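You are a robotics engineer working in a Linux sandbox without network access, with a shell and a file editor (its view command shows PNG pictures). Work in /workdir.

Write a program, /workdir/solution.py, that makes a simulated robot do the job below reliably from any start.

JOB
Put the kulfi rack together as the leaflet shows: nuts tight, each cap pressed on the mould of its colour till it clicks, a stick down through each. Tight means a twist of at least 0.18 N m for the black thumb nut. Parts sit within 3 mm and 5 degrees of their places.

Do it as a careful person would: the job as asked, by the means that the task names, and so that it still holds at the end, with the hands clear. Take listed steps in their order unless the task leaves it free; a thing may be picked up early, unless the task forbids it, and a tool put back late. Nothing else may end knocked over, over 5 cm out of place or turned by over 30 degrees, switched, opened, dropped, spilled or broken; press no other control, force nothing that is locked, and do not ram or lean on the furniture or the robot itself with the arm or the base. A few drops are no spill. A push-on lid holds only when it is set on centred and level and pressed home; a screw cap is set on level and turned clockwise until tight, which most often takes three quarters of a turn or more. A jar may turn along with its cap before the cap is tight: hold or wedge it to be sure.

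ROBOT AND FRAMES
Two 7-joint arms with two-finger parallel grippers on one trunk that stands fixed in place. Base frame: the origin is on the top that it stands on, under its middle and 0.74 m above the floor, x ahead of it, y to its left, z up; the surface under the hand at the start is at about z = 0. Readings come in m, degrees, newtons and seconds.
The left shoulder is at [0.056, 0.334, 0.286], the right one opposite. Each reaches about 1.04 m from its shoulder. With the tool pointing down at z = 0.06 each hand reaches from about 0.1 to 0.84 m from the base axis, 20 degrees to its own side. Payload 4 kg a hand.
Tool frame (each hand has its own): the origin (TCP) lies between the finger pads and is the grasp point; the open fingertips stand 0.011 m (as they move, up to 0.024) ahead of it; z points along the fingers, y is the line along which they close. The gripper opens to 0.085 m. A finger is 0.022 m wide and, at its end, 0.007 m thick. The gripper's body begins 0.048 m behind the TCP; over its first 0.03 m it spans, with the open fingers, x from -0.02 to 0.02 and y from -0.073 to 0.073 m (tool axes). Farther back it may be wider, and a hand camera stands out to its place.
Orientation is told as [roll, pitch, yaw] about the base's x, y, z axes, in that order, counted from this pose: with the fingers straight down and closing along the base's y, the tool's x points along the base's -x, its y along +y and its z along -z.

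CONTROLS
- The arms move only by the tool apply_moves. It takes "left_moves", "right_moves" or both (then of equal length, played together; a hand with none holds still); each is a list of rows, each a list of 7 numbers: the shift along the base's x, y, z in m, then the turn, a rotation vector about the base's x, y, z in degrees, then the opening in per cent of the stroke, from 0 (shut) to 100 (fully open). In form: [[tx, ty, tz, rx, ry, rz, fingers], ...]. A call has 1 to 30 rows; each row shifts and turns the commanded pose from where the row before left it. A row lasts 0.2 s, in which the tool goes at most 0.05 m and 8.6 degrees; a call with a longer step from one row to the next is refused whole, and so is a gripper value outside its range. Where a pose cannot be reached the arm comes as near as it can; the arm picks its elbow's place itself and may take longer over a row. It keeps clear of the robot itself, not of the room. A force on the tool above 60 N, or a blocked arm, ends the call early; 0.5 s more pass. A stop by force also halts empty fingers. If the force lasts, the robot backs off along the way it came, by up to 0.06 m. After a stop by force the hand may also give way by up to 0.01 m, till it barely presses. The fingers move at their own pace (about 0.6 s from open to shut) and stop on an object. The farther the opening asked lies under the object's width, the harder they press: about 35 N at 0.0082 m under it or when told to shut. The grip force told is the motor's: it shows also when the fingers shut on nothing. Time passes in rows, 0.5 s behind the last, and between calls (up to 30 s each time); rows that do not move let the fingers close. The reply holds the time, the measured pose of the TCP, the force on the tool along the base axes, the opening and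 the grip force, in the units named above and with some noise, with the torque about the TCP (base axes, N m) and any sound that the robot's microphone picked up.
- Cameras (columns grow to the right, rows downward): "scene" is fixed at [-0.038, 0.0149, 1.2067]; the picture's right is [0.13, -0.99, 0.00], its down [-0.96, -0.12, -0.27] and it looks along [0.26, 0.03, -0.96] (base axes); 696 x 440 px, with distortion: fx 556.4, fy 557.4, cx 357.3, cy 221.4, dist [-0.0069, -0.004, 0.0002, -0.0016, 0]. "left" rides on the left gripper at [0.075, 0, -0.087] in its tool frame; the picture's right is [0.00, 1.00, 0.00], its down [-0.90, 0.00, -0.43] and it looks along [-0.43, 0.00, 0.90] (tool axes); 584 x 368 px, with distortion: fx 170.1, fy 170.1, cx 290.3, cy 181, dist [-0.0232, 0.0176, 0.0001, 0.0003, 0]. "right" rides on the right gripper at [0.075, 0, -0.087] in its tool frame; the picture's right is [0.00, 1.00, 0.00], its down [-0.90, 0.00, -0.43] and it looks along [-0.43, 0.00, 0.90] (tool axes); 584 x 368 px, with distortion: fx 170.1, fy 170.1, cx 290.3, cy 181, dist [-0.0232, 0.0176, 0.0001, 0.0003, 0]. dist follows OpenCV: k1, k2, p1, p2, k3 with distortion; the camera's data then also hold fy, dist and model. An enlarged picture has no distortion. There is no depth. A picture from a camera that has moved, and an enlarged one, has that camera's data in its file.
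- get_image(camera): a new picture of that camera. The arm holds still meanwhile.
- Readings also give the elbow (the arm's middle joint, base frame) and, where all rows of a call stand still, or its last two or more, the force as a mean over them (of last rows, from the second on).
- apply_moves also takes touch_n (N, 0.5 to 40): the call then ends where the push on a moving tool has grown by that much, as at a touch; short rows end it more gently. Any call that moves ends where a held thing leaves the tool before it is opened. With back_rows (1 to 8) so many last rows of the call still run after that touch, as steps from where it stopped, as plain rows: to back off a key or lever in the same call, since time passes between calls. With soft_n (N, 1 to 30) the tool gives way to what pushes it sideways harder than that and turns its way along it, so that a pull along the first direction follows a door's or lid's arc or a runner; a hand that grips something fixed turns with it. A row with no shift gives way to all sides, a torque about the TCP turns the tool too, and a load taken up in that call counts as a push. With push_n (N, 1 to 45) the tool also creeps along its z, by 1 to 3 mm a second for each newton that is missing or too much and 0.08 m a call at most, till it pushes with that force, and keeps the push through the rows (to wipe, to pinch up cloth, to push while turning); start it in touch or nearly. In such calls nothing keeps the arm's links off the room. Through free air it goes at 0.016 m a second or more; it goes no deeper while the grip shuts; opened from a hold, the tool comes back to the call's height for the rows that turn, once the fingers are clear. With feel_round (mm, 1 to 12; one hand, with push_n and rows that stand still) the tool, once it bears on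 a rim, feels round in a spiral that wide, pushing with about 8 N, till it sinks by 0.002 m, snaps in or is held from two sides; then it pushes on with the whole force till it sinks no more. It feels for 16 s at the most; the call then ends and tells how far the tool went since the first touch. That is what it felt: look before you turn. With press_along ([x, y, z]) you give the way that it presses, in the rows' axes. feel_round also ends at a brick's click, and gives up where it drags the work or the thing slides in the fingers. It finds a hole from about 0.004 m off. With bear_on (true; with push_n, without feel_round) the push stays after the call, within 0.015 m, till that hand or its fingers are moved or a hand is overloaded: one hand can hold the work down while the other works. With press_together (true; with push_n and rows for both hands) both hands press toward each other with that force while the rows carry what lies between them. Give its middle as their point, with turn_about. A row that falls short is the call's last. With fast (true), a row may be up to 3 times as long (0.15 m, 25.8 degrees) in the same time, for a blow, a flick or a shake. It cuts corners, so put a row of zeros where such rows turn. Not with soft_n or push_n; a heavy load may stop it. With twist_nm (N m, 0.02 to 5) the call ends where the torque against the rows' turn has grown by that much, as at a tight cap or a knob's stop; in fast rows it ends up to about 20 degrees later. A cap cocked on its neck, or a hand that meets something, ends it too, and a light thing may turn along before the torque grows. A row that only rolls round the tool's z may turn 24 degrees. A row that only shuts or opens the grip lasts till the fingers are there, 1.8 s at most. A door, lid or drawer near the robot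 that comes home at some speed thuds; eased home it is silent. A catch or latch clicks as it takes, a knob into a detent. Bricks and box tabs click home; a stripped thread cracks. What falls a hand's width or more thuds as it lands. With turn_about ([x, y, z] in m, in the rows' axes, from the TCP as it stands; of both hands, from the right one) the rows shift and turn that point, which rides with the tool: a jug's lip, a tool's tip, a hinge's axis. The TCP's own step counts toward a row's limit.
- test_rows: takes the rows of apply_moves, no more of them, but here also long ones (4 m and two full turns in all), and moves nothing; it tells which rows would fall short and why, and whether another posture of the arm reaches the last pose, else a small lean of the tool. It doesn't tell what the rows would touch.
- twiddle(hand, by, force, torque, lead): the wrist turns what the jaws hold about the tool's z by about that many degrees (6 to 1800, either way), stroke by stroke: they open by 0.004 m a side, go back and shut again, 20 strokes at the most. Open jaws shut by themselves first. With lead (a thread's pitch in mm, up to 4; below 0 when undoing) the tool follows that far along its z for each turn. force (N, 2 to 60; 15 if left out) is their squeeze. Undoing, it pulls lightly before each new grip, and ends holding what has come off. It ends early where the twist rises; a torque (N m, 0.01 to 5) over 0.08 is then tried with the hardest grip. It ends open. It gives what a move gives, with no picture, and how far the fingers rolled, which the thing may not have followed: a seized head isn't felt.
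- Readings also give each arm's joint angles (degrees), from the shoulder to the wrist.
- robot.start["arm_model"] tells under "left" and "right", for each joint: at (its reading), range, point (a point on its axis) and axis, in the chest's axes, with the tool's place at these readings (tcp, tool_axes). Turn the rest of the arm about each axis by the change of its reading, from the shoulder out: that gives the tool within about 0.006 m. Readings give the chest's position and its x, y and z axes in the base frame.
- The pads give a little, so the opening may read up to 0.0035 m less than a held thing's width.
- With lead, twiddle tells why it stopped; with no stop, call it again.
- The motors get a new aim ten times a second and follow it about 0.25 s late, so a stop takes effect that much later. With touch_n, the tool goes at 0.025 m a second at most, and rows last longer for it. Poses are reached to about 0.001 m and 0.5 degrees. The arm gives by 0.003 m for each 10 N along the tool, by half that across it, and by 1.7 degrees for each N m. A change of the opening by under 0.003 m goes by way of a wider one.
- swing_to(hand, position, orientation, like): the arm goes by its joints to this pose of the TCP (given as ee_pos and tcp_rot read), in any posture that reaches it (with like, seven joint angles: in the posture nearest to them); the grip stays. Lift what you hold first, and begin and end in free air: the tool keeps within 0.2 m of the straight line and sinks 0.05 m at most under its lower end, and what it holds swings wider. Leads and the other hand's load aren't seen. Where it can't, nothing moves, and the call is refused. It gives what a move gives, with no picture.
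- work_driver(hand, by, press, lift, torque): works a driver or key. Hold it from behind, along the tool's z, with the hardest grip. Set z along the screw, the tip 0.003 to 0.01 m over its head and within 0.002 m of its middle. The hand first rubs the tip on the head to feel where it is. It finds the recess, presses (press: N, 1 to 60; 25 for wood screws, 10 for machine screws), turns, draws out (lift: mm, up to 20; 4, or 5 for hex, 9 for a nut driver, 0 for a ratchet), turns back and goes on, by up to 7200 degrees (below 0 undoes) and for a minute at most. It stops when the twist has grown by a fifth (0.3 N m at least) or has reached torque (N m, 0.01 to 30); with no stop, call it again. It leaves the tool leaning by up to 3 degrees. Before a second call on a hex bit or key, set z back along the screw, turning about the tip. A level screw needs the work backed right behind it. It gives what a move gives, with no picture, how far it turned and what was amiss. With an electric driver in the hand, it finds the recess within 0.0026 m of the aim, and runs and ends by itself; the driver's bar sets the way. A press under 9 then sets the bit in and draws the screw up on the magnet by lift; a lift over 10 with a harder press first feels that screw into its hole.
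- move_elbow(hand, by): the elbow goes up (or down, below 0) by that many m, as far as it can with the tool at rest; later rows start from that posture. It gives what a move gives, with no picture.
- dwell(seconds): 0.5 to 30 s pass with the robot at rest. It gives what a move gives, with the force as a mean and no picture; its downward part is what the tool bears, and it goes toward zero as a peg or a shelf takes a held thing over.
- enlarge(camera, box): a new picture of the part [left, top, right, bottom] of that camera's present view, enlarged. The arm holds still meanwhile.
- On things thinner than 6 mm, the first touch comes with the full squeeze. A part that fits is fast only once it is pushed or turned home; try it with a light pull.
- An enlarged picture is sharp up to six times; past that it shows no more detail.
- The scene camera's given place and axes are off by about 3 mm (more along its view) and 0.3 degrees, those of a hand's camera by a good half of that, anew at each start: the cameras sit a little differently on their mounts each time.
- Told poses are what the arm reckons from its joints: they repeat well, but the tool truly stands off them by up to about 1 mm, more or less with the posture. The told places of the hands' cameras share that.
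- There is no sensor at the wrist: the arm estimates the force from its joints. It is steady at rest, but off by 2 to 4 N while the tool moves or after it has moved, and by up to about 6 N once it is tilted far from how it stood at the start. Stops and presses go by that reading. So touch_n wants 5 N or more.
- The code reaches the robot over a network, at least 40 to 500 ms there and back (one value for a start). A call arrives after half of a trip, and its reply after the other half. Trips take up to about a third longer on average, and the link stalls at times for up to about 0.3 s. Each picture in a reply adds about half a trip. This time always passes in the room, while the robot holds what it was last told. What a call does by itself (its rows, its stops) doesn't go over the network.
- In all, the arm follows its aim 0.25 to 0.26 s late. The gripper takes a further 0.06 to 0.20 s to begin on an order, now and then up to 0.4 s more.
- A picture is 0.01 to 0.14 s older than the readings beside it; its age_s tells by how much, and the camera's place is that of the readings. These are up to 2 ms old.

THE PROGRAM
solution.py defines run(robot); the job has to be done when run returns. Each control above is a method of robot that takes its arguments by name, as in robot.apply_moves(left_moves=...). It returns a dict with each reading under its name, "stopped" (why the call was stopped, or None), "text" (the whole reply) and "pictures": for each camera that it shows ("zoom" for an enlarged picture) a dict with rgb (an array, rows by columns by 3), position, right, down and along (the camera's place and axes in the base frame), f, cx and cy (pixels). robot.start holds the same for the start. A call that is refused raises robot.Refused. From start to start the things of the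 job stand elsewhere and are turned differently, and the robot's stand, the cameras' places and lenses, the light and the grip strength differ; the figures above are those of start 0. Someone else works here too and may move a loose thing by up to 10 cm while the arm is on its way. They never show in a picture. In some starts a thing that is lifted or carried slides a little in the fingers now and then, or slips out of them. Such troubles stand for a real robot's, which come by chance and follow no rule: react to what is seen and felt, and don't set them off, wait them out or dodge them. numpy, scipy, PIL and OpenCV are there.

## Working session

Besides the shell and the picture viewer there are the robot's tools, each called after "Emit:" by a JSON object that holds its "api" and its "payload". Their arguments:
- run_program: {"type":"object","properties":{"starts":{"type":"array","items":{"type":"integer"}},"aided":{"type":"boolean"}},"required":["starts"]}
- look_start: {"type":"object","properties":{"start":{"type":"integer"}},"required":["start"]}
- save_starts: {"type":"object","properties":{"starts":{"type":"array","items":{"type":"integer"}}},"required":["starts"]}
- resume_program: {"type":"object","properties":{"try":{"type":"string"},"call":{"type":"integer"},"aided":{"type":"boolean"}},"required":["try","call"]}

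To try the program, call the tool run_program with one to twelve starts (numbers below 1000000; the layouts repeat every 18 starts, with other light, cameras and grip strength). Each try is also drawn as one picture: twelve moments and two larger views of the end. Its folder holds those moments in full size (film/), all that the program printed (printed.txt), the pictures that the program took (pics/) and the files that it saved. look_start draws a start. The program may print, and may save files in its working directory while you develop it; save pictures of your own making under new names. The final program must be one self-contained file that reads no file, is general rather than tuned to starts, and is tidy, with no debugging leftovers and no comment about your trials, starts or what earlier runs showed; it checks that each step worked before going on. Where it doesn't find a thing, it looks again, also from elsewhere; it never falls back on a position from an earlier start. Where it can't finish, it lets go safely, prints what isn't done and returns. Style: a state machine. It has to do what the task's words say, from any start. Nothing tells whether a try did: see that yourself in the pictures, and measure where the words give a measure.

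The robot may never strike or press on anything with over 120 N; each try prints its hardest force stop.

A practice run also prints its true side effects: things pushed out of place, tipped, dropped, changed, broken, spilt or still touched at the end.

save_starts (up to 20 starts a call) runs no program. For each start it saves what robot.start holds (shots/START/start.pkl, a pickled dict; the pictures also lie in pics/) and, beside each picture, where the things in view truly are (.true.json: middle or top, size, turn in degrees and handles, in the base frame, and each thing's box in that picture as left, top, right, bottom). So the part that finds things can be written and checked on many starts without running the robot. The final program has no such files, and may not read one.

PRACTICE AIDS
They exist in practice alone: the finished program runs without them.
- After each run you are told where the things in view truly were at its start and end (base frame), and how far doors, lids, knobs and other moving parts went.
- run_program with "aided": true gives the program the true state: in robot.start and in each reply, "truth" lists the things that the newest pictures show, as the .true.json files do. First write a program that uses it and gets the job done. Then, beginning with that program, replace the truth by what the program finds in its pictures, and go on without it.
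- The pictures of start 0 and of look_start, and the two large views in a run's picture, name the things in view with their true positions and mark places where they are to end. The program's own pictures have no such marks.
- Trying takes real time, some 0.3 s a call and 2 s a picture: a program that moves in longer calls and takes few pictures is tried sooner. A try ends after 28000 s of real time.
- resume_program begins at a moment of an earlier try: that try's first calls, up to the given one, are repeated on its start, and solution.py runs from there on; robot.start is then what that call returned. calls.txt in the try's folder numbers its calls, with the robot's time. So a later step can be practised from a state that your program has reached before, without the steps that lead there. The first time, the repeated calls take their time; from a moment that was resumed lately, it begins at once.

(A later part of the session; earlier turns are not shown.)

```bash
cd /workdir && cat src/25_body.py src/30_vision.py
```

```text
# ------------------------------------------------------------------------------------- the robot's body

SIDES = {"left": 1, "right": -1}
STROKE = 0.085
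UPPER_ARM, FOREARM, HAND_LENGTH = 0.4208, 0.3143, 0.3095
EYE = Pose([0.075, 0, -0.087], turn(Y * -25.4) @ turn(Z * 90))


def shoulder(side):
    return np.array([0.06, 0.332 * SIDES[side], 0.286])


def arm_links(side, tool):
    """Shoulder, elbow and wrist for a tool pose, with the elbow as high as it goes."""
    span = tool(-Z * HAND_LENGTH) - shoulder(side)
    along = (UPPER_ARM ** 2 - FOREARM ** 2 + span @ span) / (2 * norm(span))
    rise = unit(Z * (span @ span) - span * span[2]) * np.sqrt(max(0, UPPER_ARM ** 2 - along ** 2))
    return shoulder(side) + np.array([0 * span, unit(span) * along + rise, span])


def joint_angles(side, tool):
    upper_arm, forearm = np.diff(arm_links(side, tool), axis=0)
    bearing = heading(upper_arm + forearm)
    plane = turn(Z * bearing)
    first, second = (heading([link[2], link @ plane[:, 0]]) for link in (upper_arm, forearm))
    hand = (plane @ turn(Y * second)).T @ tool.R
    swivel, roll = heading(hand[:, 2]), -heading(hand[2])
    sign = SIDES[side]
    return np.array([-sign * bearing, first, 0, second - first, sign * swivel, angle_between(hand[2], Z), sign * roll])


WRIST_X, WRIST_Y, HEIGHT, ROLL = range(4)


def stance_of(side, tool):
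    """A tool pose as the arm takes it: the wrist's x and y, the tool's height, and its roll and tilt on the arm."""
    wrist = tool(-Z * HAND_LENGTH)
    R = turn(-Z * heading(wrist - shoulder(side))) @ tool.R
    tilt = turn_onto(-Z, R[:, 2])
    return np.r_[wrist[:2], tool.p[2], Pose(R=tilt.T @ R).yaw % 360, turn_vector(tilt)]


def pose_of(side, stance):
    R = turn(Z * heading(stance[:3] - shoulder(side))) @ turn(stance[4:]) @ hand_axes(stance[ROLL])
    return Pose(stance[:3] + R[:, 2] * HAND_LENGTH, R).at_height(stance[HEIGHT])


def rest_pose(side):
    return pose_of(side, np.array([0.22, 0.68 * SIDES[side], 0.25, 180, 0, 0, 0]))


def fingertip(width):
    """How far the fingertips stand ahead of the TCP at an opening."""
    link = 0.05715
    return np.sqrt(link ** 2 - (width / 2 - 0.0055) ** 2) - 0.0326


def hand_boxes(width):
    """The hand as boxes in the tool frame: their lower and upper corners, and a padding round each."""
    gap, tip = width / 2 / MM, fingertip(width) / MM
    finger = [((-8, gap, tip - 38), (8, gap + 7.5, tip)),
              ((-11, gap, tip - 38), (11, gap + 7.5, tip - 3)),
              ((-11, gap, tip - 45), (11, gap + 15, tip - 15)),
              ((-20, gap, tip - 60), (20, gap + 32, tip - 36)),
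              ((-20, min(gap, 25), -85), (20, max(68.5, gap + 31), tip - 55))]
    other_finger = [((x0, -y1, z0), (x1, -y0, z1)) for (x0, y0, z0), (x1, y1, z1) in finger]
    palm = ((-20, -40, -78), (20, 40, -42))
    fittings = [((-55, -20, -116), (104, 20, -74)), ((0, -45, -155), (85, 45, -132))]
    wrist = ((0, 0, -310), (0, 0, -115))
    boxes = np.array(finger + other_finger + [palm] + fittings + [wrist]) * MM
    return boxes[:, 0], boxes[:, 1], np.r_[np.zeros(len(boxes) - 1), 45 * MM]


@lru_cache
def pads(width):
    """The finger pads as a shape in the tool frame."""
    gap, tip = width / 2 / MM, fingertip(width) / MM
    profile = [(11, 14)] + [(6 + 5 * np.cos(a), 5 - 5 * np.sin(a)) for a in np.linspace(0, np.pi / 2, 7)]
    return Shape([[oblong(half, 3.27, tip - back, y=side * (gap + 3.27)) for half, back in profile] for side in (-1, 1)],
                 grain=MM)


def tool_pose(readings, side):
    R = Rotation.from_euler("xyz", readings[side + "_tcp_rot"], degrees=True).as_matrix()
    return Pose(readings[side + "_ee_pos"], R @ hand_axes(0))


def robot_solids(readings, camera):
    """Clouds of points whose hulls cover what the robot hides from one of its cameras."""
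    ball = unit(np.array([step for step in product((-1, 0, 1), repeat=3) if any(step)], float)) * 0.052
    for side in SIDES:
        tool = tool_pose(readings, side)
        joints = [shoulder(side) * (1, 1, 0.15), shoulder(side), readings[side + "_elbow"], tool(-Z * HAND_LENGTH)]
        if side != camera:
            joints.append(tool(-Z * 0.115))
        for start, end in zip(joints, joints[1:]):
            yield (np.linspace(start, end, 12)[:, None] + ball).reshape(-1, 3)
        for low, high, _ in zip(*hand_boxes(readings[side + "_width"])):
            if side != camera or low[2] > EYE.p[2]:
                yield tool(list(product(*zip(low - MM, high + MM))))


# ---------------------------------------------------------------------------------------------- vision

# Each look's hue in degrees, its tolerance, and the range of saturation over which it sets in.
HUES = {"pink": (-8, 30, 0.15, 0.4), "orange": (65, 24, 0.35, 0.7), "green": (160, 38, 0.2, 0.42),
        "blue": (232, 30, 0.3, 0.6), "bamboo": (78, 22, 0.1, 0.3)}
AREA = np.array([[-0.08, -0.88], [0.76, 0.88]])
PAD_DEPTH = 0.115  # how far the finger pads, on which a hand's camera is trued, are ahead of it


def level(value, knee):
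    """Rises from 0 toward 1 and is half way at the knee."""
    value = np.maximum(value, 0)
    return value / (value + knee)


class View:
    """An undistorted picture with its camera's pose."""

    def __init__(self, picture, side, correction, covers=()):
        self.side = side
        self.rgb = np.float32(picture["rgb"]) / 255
        axes = Rotation.from_matrix(np.transpose([picture[k] for k in ("right", "down", "along")])).as_matrix()
        self.camera = correction @ Pose(picture["position"], axes)
        self.f, self.centre = picture["f"], np.array([picture["cx"], picture["cy"]])
        self.clear = self.without(np.pad(np.ones_like(self.rgb[3:-3, 3:-3, 0]), 3), covers)
        self.cache = {}

    def without(self, mask, solids):
        """The mask, less what these clouds of points cover."""
        mask = mask.copy()
        for points in solids:
            points = points[self.depth(points) > 0.02]
            if len(points):
                cv2.fillConvexPoly(mask, cv2.convexHull(np.int32(self.project(points).round())), 0)
        return mask

    def depth(self, points):
        return (points - self.camera.p) @ self.camera.axis

    def project(self, points):
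        local = self.camera.local(points)
        return local[..., :2] / np.maximum(local[..., 2:], MM) * self.f + self.centre

    @staticmethod
    def read(image, pixels):
        return cv2.remap(image, np.float32(pixels).clip(-9, 9999), None, cv2.INTER_LINEAR)

    def shows(self, points):
        return (self.read(self.clear, self.project(points)[None])[0] > 0.9) & (self.depth(points) > 0.02)

    @cached_property
    def logs(self):
        return np.log(cv2.GaussianBlur(self.rgb, (0, 0), 0.7) + 0.04)

    def likeness(self, look):
        """A picture that is high where a thing of that look shows, by about 1 over its surroundings."""
        if look not in self.cache:
            r, g, b = cv2.split(self.logs)
            if look in HUES:
                hue, tolerance, dull, strong = HUES[look]
                saturation, angle = cv2.cartToPolar((r - g) * 0.707, (r + g - 2 * b) * 0.408, angleInDegrees=True)
                self.cache[look] = (np.clip((saturation - dull) / (strong - dull), 0, 1)
                                    * np.clip(2 - 2 * np.abs(wrap(angle - hue)) / tolerance, 0, 1)
                                    * (0.4 + np.exp(cv2.max(cv2.max(r, g), b))))
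            else:
                self.cache[look] = {"bright": g, "dark": -g, "black": 2 * np.clip(b - r, -0.3, 0.15) - g}[look]
        return self.cache[look]

    def slopes(self, look, blur):
        """The gradients, across and down, of the three colours and the likeness."""
        key = look, max(0, round(np.log2(blur / 0.8)))
        if key not in self.cache:
            sigma = 0.8 * 2 ** key[1]
            smooth = cv2.GaussianBlur(np.dstack([self.rgb, self.likeness(look)]), (0, 0), sigma)
            self.cache[key] = [cv2.Sobel(smooth, -1, *order, ksize=1, scale=1.5 * sigma) for order in ((1, 0), (0, 1))]
        return self.cache[key]

    def edge_at(self, look, blur, pixels, outward):
        """Across each row's outward direction: the contrast, how clean an edge it is, and how the likeness drops."""
        across, down = (self.read(image, pixels) for image in self.slopes(look, blur))
        nx, ny = np.float32(outward.T)[:, :, None, None]
        normal, along = across * nx + down * ny, across * ny - down * nx
        contrast = norm(normal[..., :3])
        return contrast, level(contrast - 1.5 * norm(along[..., :3]), 0.02), level(-normal[..., 3], 0.05)


def ray_hits(faces, eye, points, beyond):
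    """Which of the rays from the eye to the points, drawn out to `beyond` times their length, pass through a solid."""
    slope = (points - eye) @ faces[:, :3].T + 1e-12
    crossing = -(faces[:, :3] @ eye + faces[:, 3] + 0.2 * MM) / slope
    return np.where(slope < 0, crossing, 0).max(axis=1) < np.where(slope > 0, crossing, beyond).min(axis=1)


def marks_from(eye, shape):
    """The dashes of a shape's lines that show from a point of its frame; the look lies to the left of each."""
    hidden = [ray_hits(faces, eye, shape.marks.mean(axis=1), 1) for faces in shape.faces]
    return shape.marks[~np.any(hidden, axis=0)]


def silhouette_from(eye, shape):
    """The dashes along a round shape's silhouette; flat shapes go by their lines alone."""
    found = [np.zeros((0, 2, 3))]
    sight = Pose(eye, turn_onto(Z, shape.middle - eye))
    for k, solid in enumerate([] if shape.period else map(np.vstack, shape.solids)):
        local = sight.local(solid)
        rim = cv2.convexHull(np.float32(local[:, :2] / local[:, 2:]), clockwise=True, returnPoints=False)
        pieces = dashes(solid[rim.ravel()], shape.grain / 2)
        for faces in shape.faces[:k] + shape.faces[k + 1:]:
            pieces = pieces[~ray_hits(faces, eye, pieces.mean(axis=1), 2)]
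        found.append(pieces)
    return np.vstack(found)


def visible_edges(thing, pose, views, others):
    """For each view that shows some: the points on the thing's edges, and their outward directions in the picture."""
    for view in views:
        eye = pose.local(view.camera.p)
        pieces = pose(np.vstack([marks_from(eye, thing.shape), silhouette_from(eye, thing.shape)]))
        pieces = pieces[view.shows(pieces.mean(axis=1))] if len(pieces) else pieces
        sight = unit(pose(thing.shape.middle) - view.camera.p)
        for other in others:
            if norm(np.cross(other.middle - view.camera.p, sight)) < other.shape.radius + thing.shape.radius:
                for faces in other.shape.faces:
                    local = other.pose.local(pieces.mean(axis=1))
                    pieces = pieces[~ray_hits(faces, other.pose.local(view.camera.p), local, 1)]
        if len(pieces) >= 10:
            along = unit(np.diff(view.project(pieces), axis=1)[:, 0])
            yield view, pieces.mean(axis=1), along[:, ::-1] * (-1, 1)


def pixel_rates(view, points, frame):
    """How the points' pixels move with a shift (per metre) or a turn (per degree) on the frame's axes."""
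    motions = list(frame.R.T) + [np.radians(np.cross(axis, points - frame.p)) for axis in frame.R.T]
    return np.stack([view.project(points + 1e-5 * m) - view.project(points) for m in motions], axis=-1) * 1e5


@dataclass
class Match:
    pose: Pose
    support: float = 0.0  # from 0 to 1: how well the pictures bear out the edges that should show
    shown: int = 0        # how many points on its edges should show


def fit(thing, start, views, shift, swing, others=(), frame=None):
    """Lays a thing's edges on those in the pictures; it may shift (mm) and swing (degrees) so far on the frame's axes."""
    frame = frame or Pose(start(thing.shape.middle))
    slack = np.r_[np.multiply(shift, MM), swing] + 1e-6

    def moved(by):
        return frame @ Pose(by[:3], turn(by[3:6])) @ frame.inverse @ start

    sweep = slack * np.repeat([1, np.radians(thing.shape.radius) / 2], 3)
    step = 0.7 * MM
    while np.prod(2 * np.round(sweep / step) + 1) > 1500:
        step *= 1.15
    counts = np.round(sweep / step).astype(int)
    trials = np.array(list(product(*(range(-n, n + 1) for n in counts)))) / np.maximum(counts, 1)
    scores = np.zeros(len(trials))
    for view, points, outward in visible_edges(thing, start, views, others):
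        points, outward = (values[::1 + len(values) // 80] for values in (points, outward))
        pixels = view.project(points)[:, None] + (pixel_rates(view, points, frame) @ (trials * slack).T).swapaxes(1, 2)
        scale = view.f / view.depth(points).mean()
        _, clean, drop = view.edge_at(thing.look, 0.4 * step * scale, pixels, outward)
        scores += (clean * (0.3 + 0.7 * drop)).sum(axis=0)

    # Each hand's camera may also be turned a little on its mount: two more unknowns for each.
    change = np.r_[slack * trials[np.argmax(scores * (1 - 0.03 * norm(trials) ** 2))], np.zeros(4)]
    firmness = np.diag(9 / np.r_[slack, np.full(4, 0.8)] ** 2)
    for tolerance in np.geomspace(max(step, 1.5 * MM), 0.3 * MM, 4):
        peaks = [edge_peaks(thing.look, tolerance, frame, change, *seen)
                 for seen in visible_edges(thing, moved(change), views, others)]
        if not peaks:
            return Match(start)
        rates, offsets, strengths = map(np.concatenate, zip(*peaks))
        rows = np.arange(len(rates))
        for _ in range(8):
            pull = strengths * np.exp(-0.5 * (offsets - (rates @ change)[:, None]) ** 2)
            best = pull.argmax(axis=1)
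            weighted = rates.T * pull[rows, best] * 40 / len(rows)
            change = np.linalg.solve(weighted @ rates + firmness, weighted @ offsets[rows, best])
    return Match(moved(change), pull[rows, best].sum() / (len(rows) + 10), len(rows))


def edge_peaks(look, tolerance, frame, change, view, points, outward):
    """The edges beside each point: how the point moves across them, their offsets (in tolerances) and strengths."""
    depth = view.depth(points)
    width = max(1.0, tolerance * view.f / depth.mean())
    swivel = outward * (np.radians(view.f) * (1 - PAD_DEPTH / depth))[:, None]
    rates = np.hstack([np.einsum("ni,nik->nk", outward, pixel_rates(view, points, frame))]
                      + [swivel * (side == view.side) for side in SIDES]) / width
    offsets = np.linspace(-3, 3, 19) + (rates[:, 6:] @ change[6:])[:, None]
    pixels = view.project(points)[:, None] + outward[:, None] * offsets[..., None] * width
    contrast, clean, drop = view.edge_at(look, width / 3, pixels, outward)
    drop = cv2.dilate(drop, np.ones((1, 1 + 2 * int(1 + 5 / width)), np.uint8))  # colour is less sharp than brightness
    before, here, after = contrast[:, :-2], contrast[:, 1:-1], contrast[:, 2:]
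    crest = (here > before) & (here >= after)
    between = crest * (after - before) / np.maximum(4 * here - 2 * before - 2 * after, 1e-9) / 3
    return (rates, offsets[:, 1:-1] + between + (rates[:, :6] @ change[:6])[:, None],
            (clean * (0.3 + 0.7 * drop))[:, 1:-1] * crest)


def swung_stick(view, pose, pivot):
    """A held stick's pose, swung about the pivot's y until its tip is where its two edges end in the picture."""
    angles = np.arange(-16, 16.1, 0.25)
    poses = [pivot @ Pose(R=turn(Y * angle)) @ pivot.inverse @ pose for angle in angles]
    tips, flanks = np.array([pose.p for pose in poses]), []
    for side in (pivot.R @ Y, pivot.R @ -Y):
        pixels = view.project(tips[:, None] + np.linspace(1.9 * MM, 3.3 * MM, 6)[:, None] * side)
        _, clean, drop = view.edge_at("bamboo", 1, pixels, unit(pixels[:, -1] - pixels[:, 0]))
        flanks.append((clean * (0.3 + 0.7 * drop)).max(axis=1))
    band = (np.minimum(np.sqrt(flanks[0] * flanks[1]), 0.3) - 0.13) * view.shows(tips)
    outward = np.argsort(norm(view.project(tips) - view.project(pivot.p)))
    end = outward[np.cumsum(band[outward]).argmax()]
    return poses[end] if 2.5 < abs(angles[end]) < 16 and view.shows(tips)[end - 1:end + 2].all() else pose


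def plan_view(views, masks, look, z, cell):
    """The views' likeness, laid together on a level plane; its rows run along x and its columns along y."""
    xs, ys = (np.arange(low, high, cell, dtype=np.float32) for low, high in AREA.T)
    total = np.zeros((len(xs), len(ys), 2), np.float32)
    for view, mask in zip(views, masks):
        lens = np.array([[view.f, 0, view.centre[0]], [0, view.f, view.centre[1]], [0, 0, 1]])
        plane = np.c_[Y * cell, X * cell, np.r_[AREA[0], z] - view.camera.p]
        layers = cv2.GaussianBlur(np.dstack([view.likeness(look) * mask, mask]), (0, 0),
                                  0.4 * cell * view.f / view.camera.p[2])
        laid = cv2.warpPerspective(layers, lens @ view.camera.R.T @ plane, (len(ys), len(xs)),
                                   flags=cv2.INTER_LINEAR | cv2.WARP_INVERSE_MAP)
        dx, dy, dz = (np.float32(a - b) for a, b in zip((xs[:, None], ys, z), view.camera.p))
        ahead = dx * view.camera.axis[0] + dy * view.camera.axis[1] + dz * view.camera.axis[2] > 0
        total += laid * (ahead / (dx ** 2 + dy ** 2 + dz ** 2))[..., None]
    return np.where(total[..., 1] > 0.1, total[..., 0] / np.maximum(total[..., 1], 0.1), np.nan)


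def search(thing, tilt, floor, views, others, count):
    """The likeliest poses, at most `count`, of a thing that rests at this tilt anywhere on the table."""
    shape, cell = thing.shape, thing.shape.grain
    rest = shape.resting(0, 0, floor, 0, tilt)
    pieces = rest((marks_from if shape.period else silhouette_from)(rest.local(Z * 5), shape))
    pieces = pieces[np.linspace(0, len(pieces) - 1, 48 if shape.period else 24).astype(int)]
    points, outward = pieces.mean(axis=1), unit(np.cross(pieces[:, 1] - pieces[:, 0], Z))
    heights = np.round(points[:, 2] / (2 * cell)) * 2 * cell
    margin = int(shape.radius / cell) + 3
    covers = [other.pose(np.vstack([dashes(loop, 4 * MM)[:, 0] for loop in solid]))
              for other in others for solid in other.shape.solids if other.pose(solid[-1])[:, 2].max() > floor + 0.01]
    masks = [view.without(view.clear, covers) for view in views]
    maps = {z: np.pad(plan_view(views, masks, thing.look, z, cell), margin, constant_values=np.nan)
            for z in set(heights)}

    def shifted(z, offset):
        i, j = np.round(offset[:2] / cell).astype(int)
        return maps[z][margin + i:i - margin, margin + j:j - margin]

    span = 360 if 0 < tilt < 180 else shape.period
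    best = best_yaw = np.zeros_like(shifted(heights[0], np.zeros(2)))
    for yaw in np.linspace(0, span, 1 + int(np.radians(span) * shape.radius / (2 * cell)), endpoint=False):
        R, score = turn(Z * yaw), np.zeros_like(best)
        for z, point, out in zip(heights, points @ R.T, outward @ R.T * 1.3 * cell):
            drop = np.clip(shifted(z, point - out) - shifted(z, point + out), -0.4, 0.4)
            score += cv2.patchNaNs(drop, 0)
        best_yaw, best = np.where(score > best, yaw, best_yaw), np.maximum(score, best)
    poses = []
    while len(poses) < count and best.max() > 0.05 * len(points):
        i, j = np.unravel_index(best.argmax(), best.shape)
        poses.append(shape.resting(*(AREA[0] + (i * cell, j * cell)), floor, best_yaw[i, j], tilt))
        cv2.circle(best, (int(j), int(i)), 9, 0, -1)
    return poses
```

```bash
cd /workdir && cat src/40_table.py src/50_space.py src/55_plan.py
```

```text
# ------------------------------------------------------------------------------------ what stands where

SEEN, FOUND = 0.3, 0.38  # the support that a thing needs where it is expected, and anywhere else
NEAREST_WALL = 0.65


def merit(match):
    """A match's support, less a little where it has the thing fallen over."""
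    return match.support - 0.08 * (match.pose.tilt > 20)


def follow_up(thing, start, views, others=(), reach=8):
    """Fits a resting thing near a pose, keeping its height and tilt nearly as they are."""
    if thing.shape is STICK:
        swing = (5, 5, 5)
    elif thing.shape.period and not thing.shape.holds:
        swing = (0.2, 0.2, 3)
    else:
        upright = abs(wrap(start.tilt, 180)) < 1
        swing = (0.3, 0.3, 3 * bool(thing.shape.period)) if upright else (6, 6, 10)
    return fit(thing, start, views, (reach, reach, 3 if thing.shape.period else 1), swing, others)


def likelier(expected, free):
    """The match that keeps to what was expected, unless the freer one is clearly better."""
    return free if free.support > expected.support + 0.1 else expected


def sits(part, goal):
    """Whether a part is in its place, all along its length."""
    ends = np.array([X * x * MM for x in POSTS]) if part.shape is GUIDE else part.shape.middle[None]
    misses = norm(part.pose(ends)[:, None] - goal(ends)).min(axis=1)
    return misses.max() < 3 * MM and angle_between(part.pose.axis, goal.axis) < 5


class Table:
    """The things on the table, as far as the cameras have shown them."""

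    def __init__(self):
        self.rack = Thing(BASE, "bright")
        self.trays = [Thing(BLACK_TRAY, "dark"), Thing(BROWN_TRAY, "dark")]
        # The things of one group can be taken for each other, so they are searched for together.
        self.groups = [[Thing(LEAFLET, "bright")], [self.rack, Thing(GUIDE, "bright")], self.trays]
        self.groups += [[Thing(CAP, colour), Thing(MOULD, colour)] for colour in COLOURS]
        self.groups += [[Thing(STICK, "bamboo") for _ in SOCKETS], [Thing(NUT, "black") for _ in POSTS]]
        self.seats = leaflet_seats()

    @property
    def things(self):
        return [thing for group in self.groups for thing in group]

    def others(self, *left_out):
        return [thing for thing in self.things if thing.found and thing not in left_out]

    def fitted(self):
        return [seat.part for seat in self.seats if seat.part]

    def loose_for(self, seat):
        return [thing for thing in self.others(*self.fitted()) if (thing.shape, thing.look) == (seat.shape, seat.look)]

    def floor(self, point):
        """The height of the table, tray or base plate under a point."""
        for thing, height in [(tray, TRAY_FLOOR) for tray in self.trays] + [(self.rack, 8 * MM)]:
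            if thing.spans(point):
                return height
        return 0.0

    def wall(self):
        """How far ahead the wall is at least: it stands behind the leaflet."""
        leaflet = self.groups[0][0]
        return max(NEAREST_WALL, leaflet.pose(LEAFLET.corners)[:, 0].max() + 0.02 if leaflet.pose else 0)

    def covered(self, point):
        return any(thing.spans(point) for thing in self.things)

    def goal(self, seat):
        """Where the seat's part belongs now."""
        return self.rack.pose @ seat.place

    def note(self, thing, pose):
        if thing is self.rack:
            # The base looks the same from both ends: its first socket is taken to be the one on the robot's left.
            if abs(wrap(pose.yaw - (thing.pose.yaw if thing.pose else -100))) > 90:
                pose = pose @ flat(0, 0, yaw=180)
            for part in self.fitted():
                part.pose = pose @ thing.pose.inverse @ part.pose
        thing.pose, thing.found = pose, True

    def fill(self, seat, part):
        seat.part, part.pose, part.found = part, self.goal(seat), True
        if seat.shape is GUIDE:
            # From here on, base and guide are one thing to the cameras.
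            self.rack.shape = RACK
            self.groups = [[thing for thing in group if thing is not part] for group in self.groups]

    def track(self, thing, views, start):
        """Measures a thing that should be near a pose, and tells whether it is."""
        others = self.others(thing)
        match = follow_up(thing, start, views, others)
        if thing.shape.holds:
            swing = (1, 4, 4) if thing.shape.period else (12, 12, 12)
            match = likelier(match, fit(thing, start, views, (10, 10, 10), swing, others))
        thing.found = match.support > SEEN
        if thing.found:
            self.note(thing, match.pose)
        return thing.found

    def review(self, views, near=None, held=None):
        """Checks that the loose things are where they were, searches for the missing, and tells if any had gone."""
        gone = False
        for thing in self.others(held, *self.fitted()):
            if near is None or norm((thing.middle - near)[:2]) < 0.15 + thing.shape.radius:
                match = follow_up(thing, thing.pose, views, self.others(thing), reach=6)
                if match.shown * thing.shape.grain > 5 * thing.shape.radius and match.support < 0.7 * SEEN:
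                    thing.found, gone = False, True
        for group in self.groups:
            self.locate([thing for thing in group if not thing.found and (thing.pose or near is None)], views)
        return gone

    def guesses(self, thing, views):
        """Rough poses at which a thing may be; one that was seen before and is lost may also have fallen over."""
        shape, tray = thing.shape, self.trays[1]
        if shape is STICK and tray.found:
            yield from (tray.pose @ hole for hole in STICK_HOLES)
        floors = [0.02 if shape is GUIDE else 0.0]
        if thing.pose and shape.holds:
            floors.append(0.053)
        for tilt, floor in product(shape.tilts if thing.pose else (0,), floors):
            for pose in search(thing, tilt, floor, views, self.others(), 8 if shape is NUT else 3):
                if shape.holds and not floor:
                    pose = pose.shifted(Z * self.floor(pose(shape.middle)))
                yield pose
                if shape.period == 360:
                    yield pose @ flat(0, 0, yaw=180)

    def locate(self, missing, views):
        """Searches the views for these things; the best match is taken first."""
        offers = [(thing.shape, follow_up(thing, pose, views, self.others()))
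                  for thing in {thing.shape: thing for thing in missing}.values()
                  for pose in self.guesses(thing, views)]
        for shape, match in sorted(offers, key=lambda offer: -merit(offer[1])):
            takers = [thing for thing in missing if thing.shape is shape and not thing.found]
            if takers and merit(match) > FOUND and self.vacant(takers[0], match.pose):
                self.note(takers[0], match.pose)

    def vacant(self, thing, pose):
        """Whether no other thing of that look is known to be at this place."""
        room = 0.012 if thing.shape is STICK else thing.shape.radius * (0.5 if thing.shape.period else 1.2)
        return all(norm(other.middle - pose(thing.shape.middle)) > room
                   for other in self.others(thing) if other.look == thing.look)


# ------------------------------------------------------------------------------------ ways for the arms

WIDEST_ROLL = 146    # either way from 180, at which the camera faces away from the shoulder
SHORTEST_ARC, LONGEST_ARC = 45, 210  # of one stroke on a nut
TRAVEL_HEIGHT = 0.1  # over every loose part but the sticks
CLEAR_HEIGHT = 0.18  # over the sticks too
LIFT = 0.06
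SHELF_DEPTH, SHELF_HEIGHT = 0.32, 0.665
OPEN_BY = 16 * MM    # how much wider than a part the fingers are as they come and go


def box_corners(low, high):
    return np.where(np.array(list(product((0, 1), repeat=3)))[:, None], high, low)


def sweep(side, start, end):
    """Tool poses, half a row apart, from one stance to another."""
    rough = [pose_of(side, stance) for stance in np.linspace(start, end, 5)]
    count = int(4 * max(rows_needed(a, b) for a, b in zip(rough, rough[1:])) + 0.99)
    return [pose_of(side, stance) for stance in np.linspace(start, end, 2 * count + 1)[1:]]


def offset(a, b):
    """The shift and the turn from one pose to another."""
    return np.r_[b.p - a.p, turn_vector(b.R @ a.R.T)]


def rows_needed(a, b, step=0.045):
    return max(norm(offset(a, b).reshape(2, 3)) / (step, 8.2))


class Space:
    """The room that an arm has, with its fingers at an opening and maybe a part in them.

    Plans keep a little spare from the arm's limits, so that they still hold once things are measured closely.
    """

    def __init__(self, table, side, opening, left_out=(), load=None, spare=0.0):
        things = table.others(*left_out)
        self.side, self.spare = side, spare
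        self.points = np.vstack([MOUNTS.skin] + [thing.pose(thing.shape.skin) for thing in things])
        self.tall = self.points[(self.points[:, 2] > 0.1) & (norm((self.points - shoulder(side))[:, :2]) > 0.07)][::4]
        self.wall = table.wall() - spare
        self.bodies = [(Pose(), *hand_boxes(opening))]
        if load:
            shape, grip = load
            self.bodies.append((grip, shape.corners.min(axis=0)[None], shape.corners.max(axis=0)[None], np.zeros(1)))

    def extent(self, tool, direction):
        """How far the hand and its load reach in a direction."""
        return max(((tool @ frame)(box_corners(low, high)) @ direction + padding).max()
                   for frame, low, high, padding in self.bodies)

    def above(self, tool, entry=0.0):
        """The pose over this one at which ways begin and end."""
        lowest = -self.extent(tool, -Z)
        height = np.clip(lowest + max(LIFT, entry + 0.025), TRAVEL_HEIGHT, CLEAR_HEIGHT)
        return tool.shifted(Z * max(0, height - lowest))

    def gap(self, tool):
        """How near the hand and its load come to anything but the table; gaps over 0.03 m count as that."""
        near = self.points[self.points[:, 2] > -self.extent(tool, -Z) - 0.03]
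        gap = min(0.03, self.wall - 0.01 - self.extent(tool, X))
        for frame, lows, highs, paddings in self.bodies:
            local = (tool @ frame).local(near)
            local = local[np.all((local > lows.min(axis=0) - 0.075) & (local < highs.max(axis=0) + 0.03), axis=1)]
            outside = np.maximum(lows[:, None] - local, local - highs[:, None]).clip(0)
            gap = (norm(outside) - paddings[:, None]).min(initial=gap)
        return gap

    def reaches(self, tool):
        """Whether the arm can hold this pose with its links clear of the shelf, the wall and all else."""
        joints = arm_links(self.side, tool)
        span, bend = joints[2] - joints[0], angle_between(joints[2] - joints[1], tool.axis)
        if not (0.258 + self.spare < norm(span) < 0.72 - self.spare and norm(span[:2]) > 0.15 and bend < 112):
            return False
        links = np.linspace(joints[:-1], joints[1:], 10).reshape(-1, 3)
        to_shelf = norm(((self.wall - SHELF_DEPTH, SHELF_HEIGHT) - links[:, ::2]).clip(0))
        return min(to_shelf.min(), self.wall - links[:, 0].max(), norm(self.tall[:, None] - links).min()) > 0.056

    def cost(self, tool, screwing=False):
        """How awkward it is to come straight down to this pose, and maybe roll there; infinite where it can't be done."""
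        roll, lean = stance_of(self.side, tool)[ROLL], 180 - tool.tilt
        if not (self.extent(tool, -Z) < 0 and self.reaches(tool) and self.reaches(tool.shifted(Z * LIFT))
                and max(abs(roll - 180), abs(joint_angles(self.side, tool)[6])) < WIDEST_ROLL - self.spare / MM
                and self.gap(tool) > self.spare / 8):
            return np.inf
        room = min(self.gap(tool.shifted(Z * rise)) for rise in np.linspace(10 * MM, LIFT, 3))
        arc = self.free_arc(tool) * (lean < 6) if screwing else LONGEST_ARC
        if room <= self.spare / 2 or arc < SHORTEST_ARC:
            return np.inf
        strain = np.interp(norm(tool(-Z * HAND_LENGTH) - shoulder(self.side)), (0.26, 0.29, 0.5, 0.72), (1.5, 0, 0, 2))
        return lean / 10 + abs(roll - 180) / 150 + max(0, 5 - room / (2 * MM)) + strain + (LONGEST_ARC - arc) / 30

    def free_arc(self, tool):
        """How far the tool can roll clockwise from this pose."""
        arc, roll = 0, stance_of(self.side, tool)[ROLL]
        while arc + 15 <= min(LONGEST_ARC, roll - 180 + WIDEST_ROLL) and self.gap(tool @ flat(0, 0, yaw=arc + 15)) > 6 * MM:
            arc += 15
        return arc

    def route(self, start, goal):
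        """A clear way that goes up, across and down, as legs of tool poses; None if there is none."""
        ends = np.array([stance_of(self.side, tool) for tool in (start, goal)])
        lowest = TRAVEL_HEIGHT + max(tool.p[2] + self.extent(tool, -Z) for tool in (start, goal))

        def passable(tool):
            away = min(norm((tool.p - end.p)[:2]) + MM * norm(offset(tool, end)[3:]) for end in (start, goal))
            return self.reaches(tool) and self.gap(tool) > min(0.02, 0.25 * away)

        @lru_cache
        def leg(a, b):
            tools = sweep(self.side, a, b)
            return tools[1::2] if all(map(passable, tools[2::5] + tools)) else None

        lanes, rises = (None, 0.3, 0.25, 0.36), (0, 0.025, 0.055, 0.09, 0.13, 0.19)
        for lane, rise, level_way in product(lanes, rises, (False, True)):
            tops = ends.copy()
            tops[:, HEIGHT] = lowest + rise if level_way else np.maximum(ends[:, HEIGHT], lowest + rise)
            in_lane = tops.copy()
            in_lane[:, WRIST_X] = lane or tops[:, WRIST_X]
            stances = [tuple(stance) for stance in (ends[0], tops[0], *in_lane, tops[1], ends[1])]
            if all(leg(*stances[k:k + 2]) is not None for k in (0, 4, 1, 3, 2)):
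                return [leg(a, b) for a, b in zip(stances, stances[1:]) if leg(a, b)]
        return None


# ---------------------------------------------------------------------------------------- grasp planning

LEANS = sorted(range(-175, 181, 5), key=abs)
SPARE = 4 * MM


def grip_on(hold, lean):
    """A part's pose in the tool frame, for a hand that leans so far from the part's axis."""
    R = hand_axes(0, lean)
    pad_corner = (5 + 6 * abs(R[0, 2]) + 4 * abs(R[2, 2])) * MM
    height = hold.high - hold.bite + pad_corner if abs(lean) <= 60 else (hold.low + hold.high) / 2
    return Pose(Z * height - R[:, 2] * (fingertip(hold.width) - 9 * MM), R).inverse


def hand_poses(shape, pose, grip):
    """The tool poses that hold a part at a pose with the fingers closing level."""
    if not shape.period:
        pose = Pose(pose.p, turn(Z * heading(pose.axis)) @ turn(Y * pose.tilt))
    spins = (0, 180) if shape.period or abs(wrap(pose.tilt, 180)) > 15 else range(0, 360, 15)
    tools = [pose @ flat(0, 0, yaw=spin) @ grip.inverse for spin in spins]
    return [tool for tool in tools if tool.tilt > 88]


def hand_pose(shape, pose, grip, like):
    """The tool pose that holds a part at a pose and is turned least from another."""
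    if shape.period:
        return min(hand_poses(shape, pose, grip), key=lambda tool: norm(offset(like, tool)[3:]), default=like)
    R = turn_onto(like.R @ grip.axis, pose.axis) @ like.R
    return Pose(pose.p - R @ grip.p, R)


def off_the_floor(tool, width, floor):
    """The tool pose, raised where the fingertips would touch the floor."""
    return tool.shifted(Z * max(0, floor + MM - tool(pads(width).corners)[:, 2].min()))


def turning_cost(a, b):
    return norm(offset(a, b)[3:]) / 200


@dataclass
class Move:
    """A part's way to its seat or, where it has to be taken anew first, to a free spot on the table."""
    cost: float
    side: str
    part: Thing
    hold: Hold
    grip: Pose
    pick: Pose
    place: Pose
    spot: Pose = None


class Planner:
    """Chooses the arm and the grasp for one part."""

    def __init__(self, table, part, shunned):
        self.table, self.part, self.shape, self.shunned = table, part, part.shape, shunned
        self.spaces = {(side, hold): Space(table, side, hold.width + OPEN_BY, [part], spare=SPARE)
                       for side in SIDES for hold in part.shape.holds}

    def move_to(self, goal):
        direct = self.best_move(self.part.pose, goal, seating=True)
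        if not direct and self.shape is STICK and self.part.pose.tilt > 60:
            self.part.pose = self.part.pose @ Pose(2 * STICK.middle, turn(Y * 180))  # its ends are alike
            direct = self.best_move(self.part.pose, goal, seating=True)
        if direct:
            return direct
        for spot in self.free_spots():
            move = self.best_move(self.part.pose, spot, seating=False)
            if move and (spot.tilt < self.part.pose.tilt - 30 or self.best_move(spot, goal, seating=True)):
                move.spot = spot
                return move
        return None

    def redirect(self, move, goal):
        """The move of a part that is held already: to the goal if there is one and it can be, else to a free spot."""
        space = self.spaces[move.side, move.hold]
        for end in [goal] * bool(goal) + self.free_spots():
            places = self.ranked(space, hand_poses(self.shape, end, move.grip), end is goal and self.shape is NUT)
            for _, place in sorted(places, key=lambda place: place[0] + turning_cost(move.place, place[1]))[:3]:
                option = replace(move, place=place, spot=None if end is goal else end)
                if self.can_carry(option, self.part.pose @ move.grip.inverse):
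                    return option
        return None

    def free_spots(self):
        """Poses in which the part can stand or lie between the arms, far from everything."""
        grid = np.array(list(product(np.arange(0.14, 0.5, 0.02), np.arange(-0.5, 0.5, 0.02))))
        grid = grid[np.all([norm(grid - shoulder(side)[:2]) > 0.28 for side in SIDES], axis=0)]
        room = np.minimum(KDTree(next(iter(self.spaces.values())).points[:, :2]).query(grid)[0], 0.1)
        room -= 0.05 * np.abs(grid[:, 1]) + [self.table.covered(np.r_[spot, 0]) for spot in grid]
        spots, now = [], self.part.pose
        while len(spots) < 4 and room.max() > 0.02:
            spots.append(grid[room.argmax()])
            room[norm(grid - spots[-1]) < 0.1] = 0
        return [self.shape.resting(x, y, 0, heading(now.axis) if tilt else now.yaw, tilt)
                for tilt, (x, y) in product(self.shape.tilts[:2], spots)]

    def best_move(self, source, goal, seating):
        screwing = seating and self.shape is NUT
        best = None
        for lean, (side, hold) in product(LEANS[:1] if screwing else LEANS, self.spaces):
            # A hand that leans with its camera on top sees little of a large part.
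            extra = 1.5 * self.shape.holds.index(hold) + max(0, lean) * self.shape.radius
            least = extra + (abs(abs(lean) - source.tilt) + abs(abs(lean) - goal.tilt)) / 10
            if abs(lean) > hold.lean or best and least > best.cost:
                continue
            space, grip = self.spaces[side, hold], grip_on(hold, lean)
            picks = self.ranked(space, [off_the_floor(tool, hold.width, self.table.floor(source.p))
                                        for tool in hand_poses(self.shape, source, grip)])
            places = picks and self.ranked(space, hand_poses(self.shape, goal, grip), screwing)
            moves = [Move(extra + a + b + turning_cost(pick, place), side, self.part, hold, grip, pick, place)
                     for (a, pick), (b, place) in product(picks, places)]
            for move in sorted(moves, key=lambda move: move.cost)[:2]:
                if ((not best or move.cost < best.cost) and self.can_carry(move, move.pick)
                        and space.route(rest_pose(side), space.above(move.pick)) is not None):
                    best = move
        return best

    def ranked(self, space, tools, screwing=False):
        """The tool poses that the arm can take, each with its cost."""
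        costs = []
        for tool in tools:
            cost = space.cost(tool, screwing)
            if cost < np.inf:
                cost += sum(0.4 + 2 * (rows_needed(tool, bad) < 3) for side, bad in self.shunned if side == space.side)
                costs.append((cost, tool))
        return costs

    def can_carry(self, move, start):
        laden = Space(self.table, move.side, move.hold.width, [self.part], (self.shape, move.grip), SPARE)
        return laden.route(laden.above(start), laden.above(move.place)) is not None
```

```bash
cd /workdir && cat src/60_arm.py
```

```text
# ---------------------------------------------------------------------------------------------- the arms

class Setback(Exception):
    """A step has not worked out; the job goes on from a safe state."""


class Link:
    """Calls the robot, and keeps its newest readings and what it has heard."""

    def __init__(self, robot):
        self.robot = robot
        self.readings = dict(robot.start)
        self.heard = ""

    def call(self, name, **arguments):
        try:
            reply = getattr(self.robot, name)(**arguments)
        except self.robot.Refused as refusal:
            raise Setback(f"{name} was refused: {refusal}") from refusal
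        self.readings.update(reply)
        self.heard += str(reply.get("heard") or "")
        return reply


class Arm:
    def __init__(self, link, side):
        self.link, self.side = link, side
        self.lens = link.robot.start["pictures"][side]
        self.eye_offset = np.zeros(3)  # where the camera truly is, from its told place, on the tool's axes
        self.eye_support = 0
        self.opening = STROKE

    def reading(self, name):
        return np.array(self.link.readings[f"{self.side}_{name}"])

    @property
    def pose(self):
        return tool_pose(self.link.readings, self.side)

    @property
    def roll(self):
        return stance_of(self.side, self.pose)[ROLL]

    @property
    def elbow_offset(self):
        """How far the elbow is from its highest place, which the ways are planned for."""
        return norm(self.reading("elbow") - arm_links(self.side, self.pose)[1])

    @property
    def tangled(self):
        return self.elbow_offset > 0.2 or abs(self.reading("joint angles")[2]) > 100

    @property
    def holding(self):
        return self.reading("gripper_force") > 4 and self.reading("width") > self.opening + 1.5 * MM

    # Rows go from the measured pose, so what the arm falls short of its aim is made up for in the next move.

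    def row(self, step=(0,) * 6):
        return [*map(float, step), float(100 * self.opening / STROKE)]

    def rows_along(self, legs, step=0.046):
        """Rows through each leg's poses, with a rest between legs so that no corner is cut."""
        rows, at = [], self.pose
        for leg in legs:
            for pose in leg:
                count = int(0.97 * rows_needed(at, pose, step)) + 1
                rows += [self.row(offset(at, pose) / count)] * count
                at = pose
            rows.append(self.row())
        return rows[:-1]

    def rows_rolling(self, angle, step=23.5):
        count = int(abs(angle) / step) + 1
        return [self.row(np.r_[0, 0, 0, self.pose.axis * angle / count])] * count

    def rows_opening(self, opening):
        self.opening = np.clip(opening, 0, STROKE)
        return [self.row()]

    def play(self, rows, **guards):
        """Plays the rows and tells whether one of the guards ended them."""
        for first in range(0, len(rows), 30):
            stopped = self.link.call("apply_moves", **{f"{self.side}_moves": rows[first:first + 30]}, **guards)["stopped"]
            if stopped and not (guards and "asked" in stopped or "feel_round" in guards):
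                raise Setback(f"the {self.side} arm was stopped: {stopped}")
            if stopped:
                return True
        return False

    def set_fingers(self, opening):
        self.play(self.rows_opening(opening))

    def follow(self, legs):
        """Goes along a way, raising the elbow whenever the turns have swung it aside, and checks that it arrives."""
        rows = self.rows_along(legs)
        for first in range(0, len(rows), 16):
            self.play(rows[first:first + 16])
            if self.elbow_offset > 0.14 and self.pose.p[2] > TRAVEL_HEIGHT:
                self.link.call("move_elbow", hand=self.side, by=0.3)
        if legs and rows_needed(self.pose, legs[-1][-1]) > 0.4:
            raise Setback(f"the {self.side} arm fell short")

    def go(self, pose):
        self.follow([[pose]])

    def settle(self, pose, tolerance):
        """Goes to a pose and corrects until it is there, sideways, within the tolerance."""
        self.go(pose)
        for _ in range(6):
            error = offset(self.pose, pose)
            if norm(error[:2]) < tolerance and abs(error[2]) < 2 * tolerance and norm(error[3:]) < 0.7 * tolerance / MM:
                return
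            self.play([self.row(0.6 * error)])
        if norm(self.pose.p - pose.p) > 2.5 * MM:
            raise Setback(f"the {self.side} arm did not settle")

    def lower(self, height, step):
        """Goes straight down to a height or until it touches; tells how far above that height it ends."""
        self.play(self.rows_along([[self.pose.at_height(height)]], step), touch_n=7)
        return self.pose.p[2] - height

    def withdraw(self):
        """Draws back from under the shelf, then goes to its resting place by the joints, ending with the elbow up."""
        start, rest = self.pose, rest_pose(self.side)
        self.play(self.rows_along([[Pose([min(start.p[0], 0.3), start.p[1], 0.22], start.R)]]))
        angles = Rotation.from_matrix(rest.R @ hand_axes(0).T).as_euler("xyz", degrees=True)
        self.link.call("swing_to", hand=self.side, position=rest.p.tolist(), orientation=angles.tolist(),
                       like=joint_angles(self.side, rest).tolist())

    def picture_of(self, points):
        """An enlarged picture that takes in these points, given in the tool frame, as far as the camera can."""
        local = EYE.local(points)
        pixels = local[:, :2] / np.maximum(local[:, 2:], 0.02) * self.lens["f"] + (self.lens["cx"], self.lens["cy"])
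        pixels = pixels.clip((70, 0), np.subtract(self.lens["rgb"].shape[1::-1], (70, 30)))
        middle, half = (pixels.max(axis=0) + pixels.min(axis=0)) / 2, np.maximum(np.ptp(pixels, axis=0) / 2, 31)
        box = np.r_[middle - half, middle + half].clip(0, self.lens["rgb"].shape[1::-1] * 2)
        return self.link.call("enlarge", camera=self.side, box=box.tolist())["pictures"]["zoom"]

    def view(self, points=None):
        """A view of these points and a little round them, or of all that lies under the hand."""
        tool = self.pose
        if points is None:
            points = tool([(0.22, -0.29, 0.27), (-0.24, 0.29, 0.27), (0.22, 0.29, 0.27)])
        points = tool.local(points)
        picture = self.picture_of(np.vstack([points + (8 * MM, 8 * MM, 0), points - (8 * MM, 8 * MM, 0)]))
        return View(picture, self.side, Pose(tool.R @ self.eye_offset), robot_solids(self.link.readings, self.side))

    def true_camera(self):
        """Finds where the camera sits from the look of the open finger pads, unless they have shown well before."""
        if self.eye_support < FOUND:
            shape = pads(float(self.reading("width")))
            views = [View(self.picture_of(np.vstack(pad)), self.side, self.pose.inverse) for pad in shape.solids]
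            match = fit(Thing(shape, "dark"), Pose(), views, (6, 6, 6), (0, 0, 0))
            if match.support > max(self.eye_support, 0.7 * SEEN):
                self.eye_offset, self.eye_support = -match.pose.p, match.support
```

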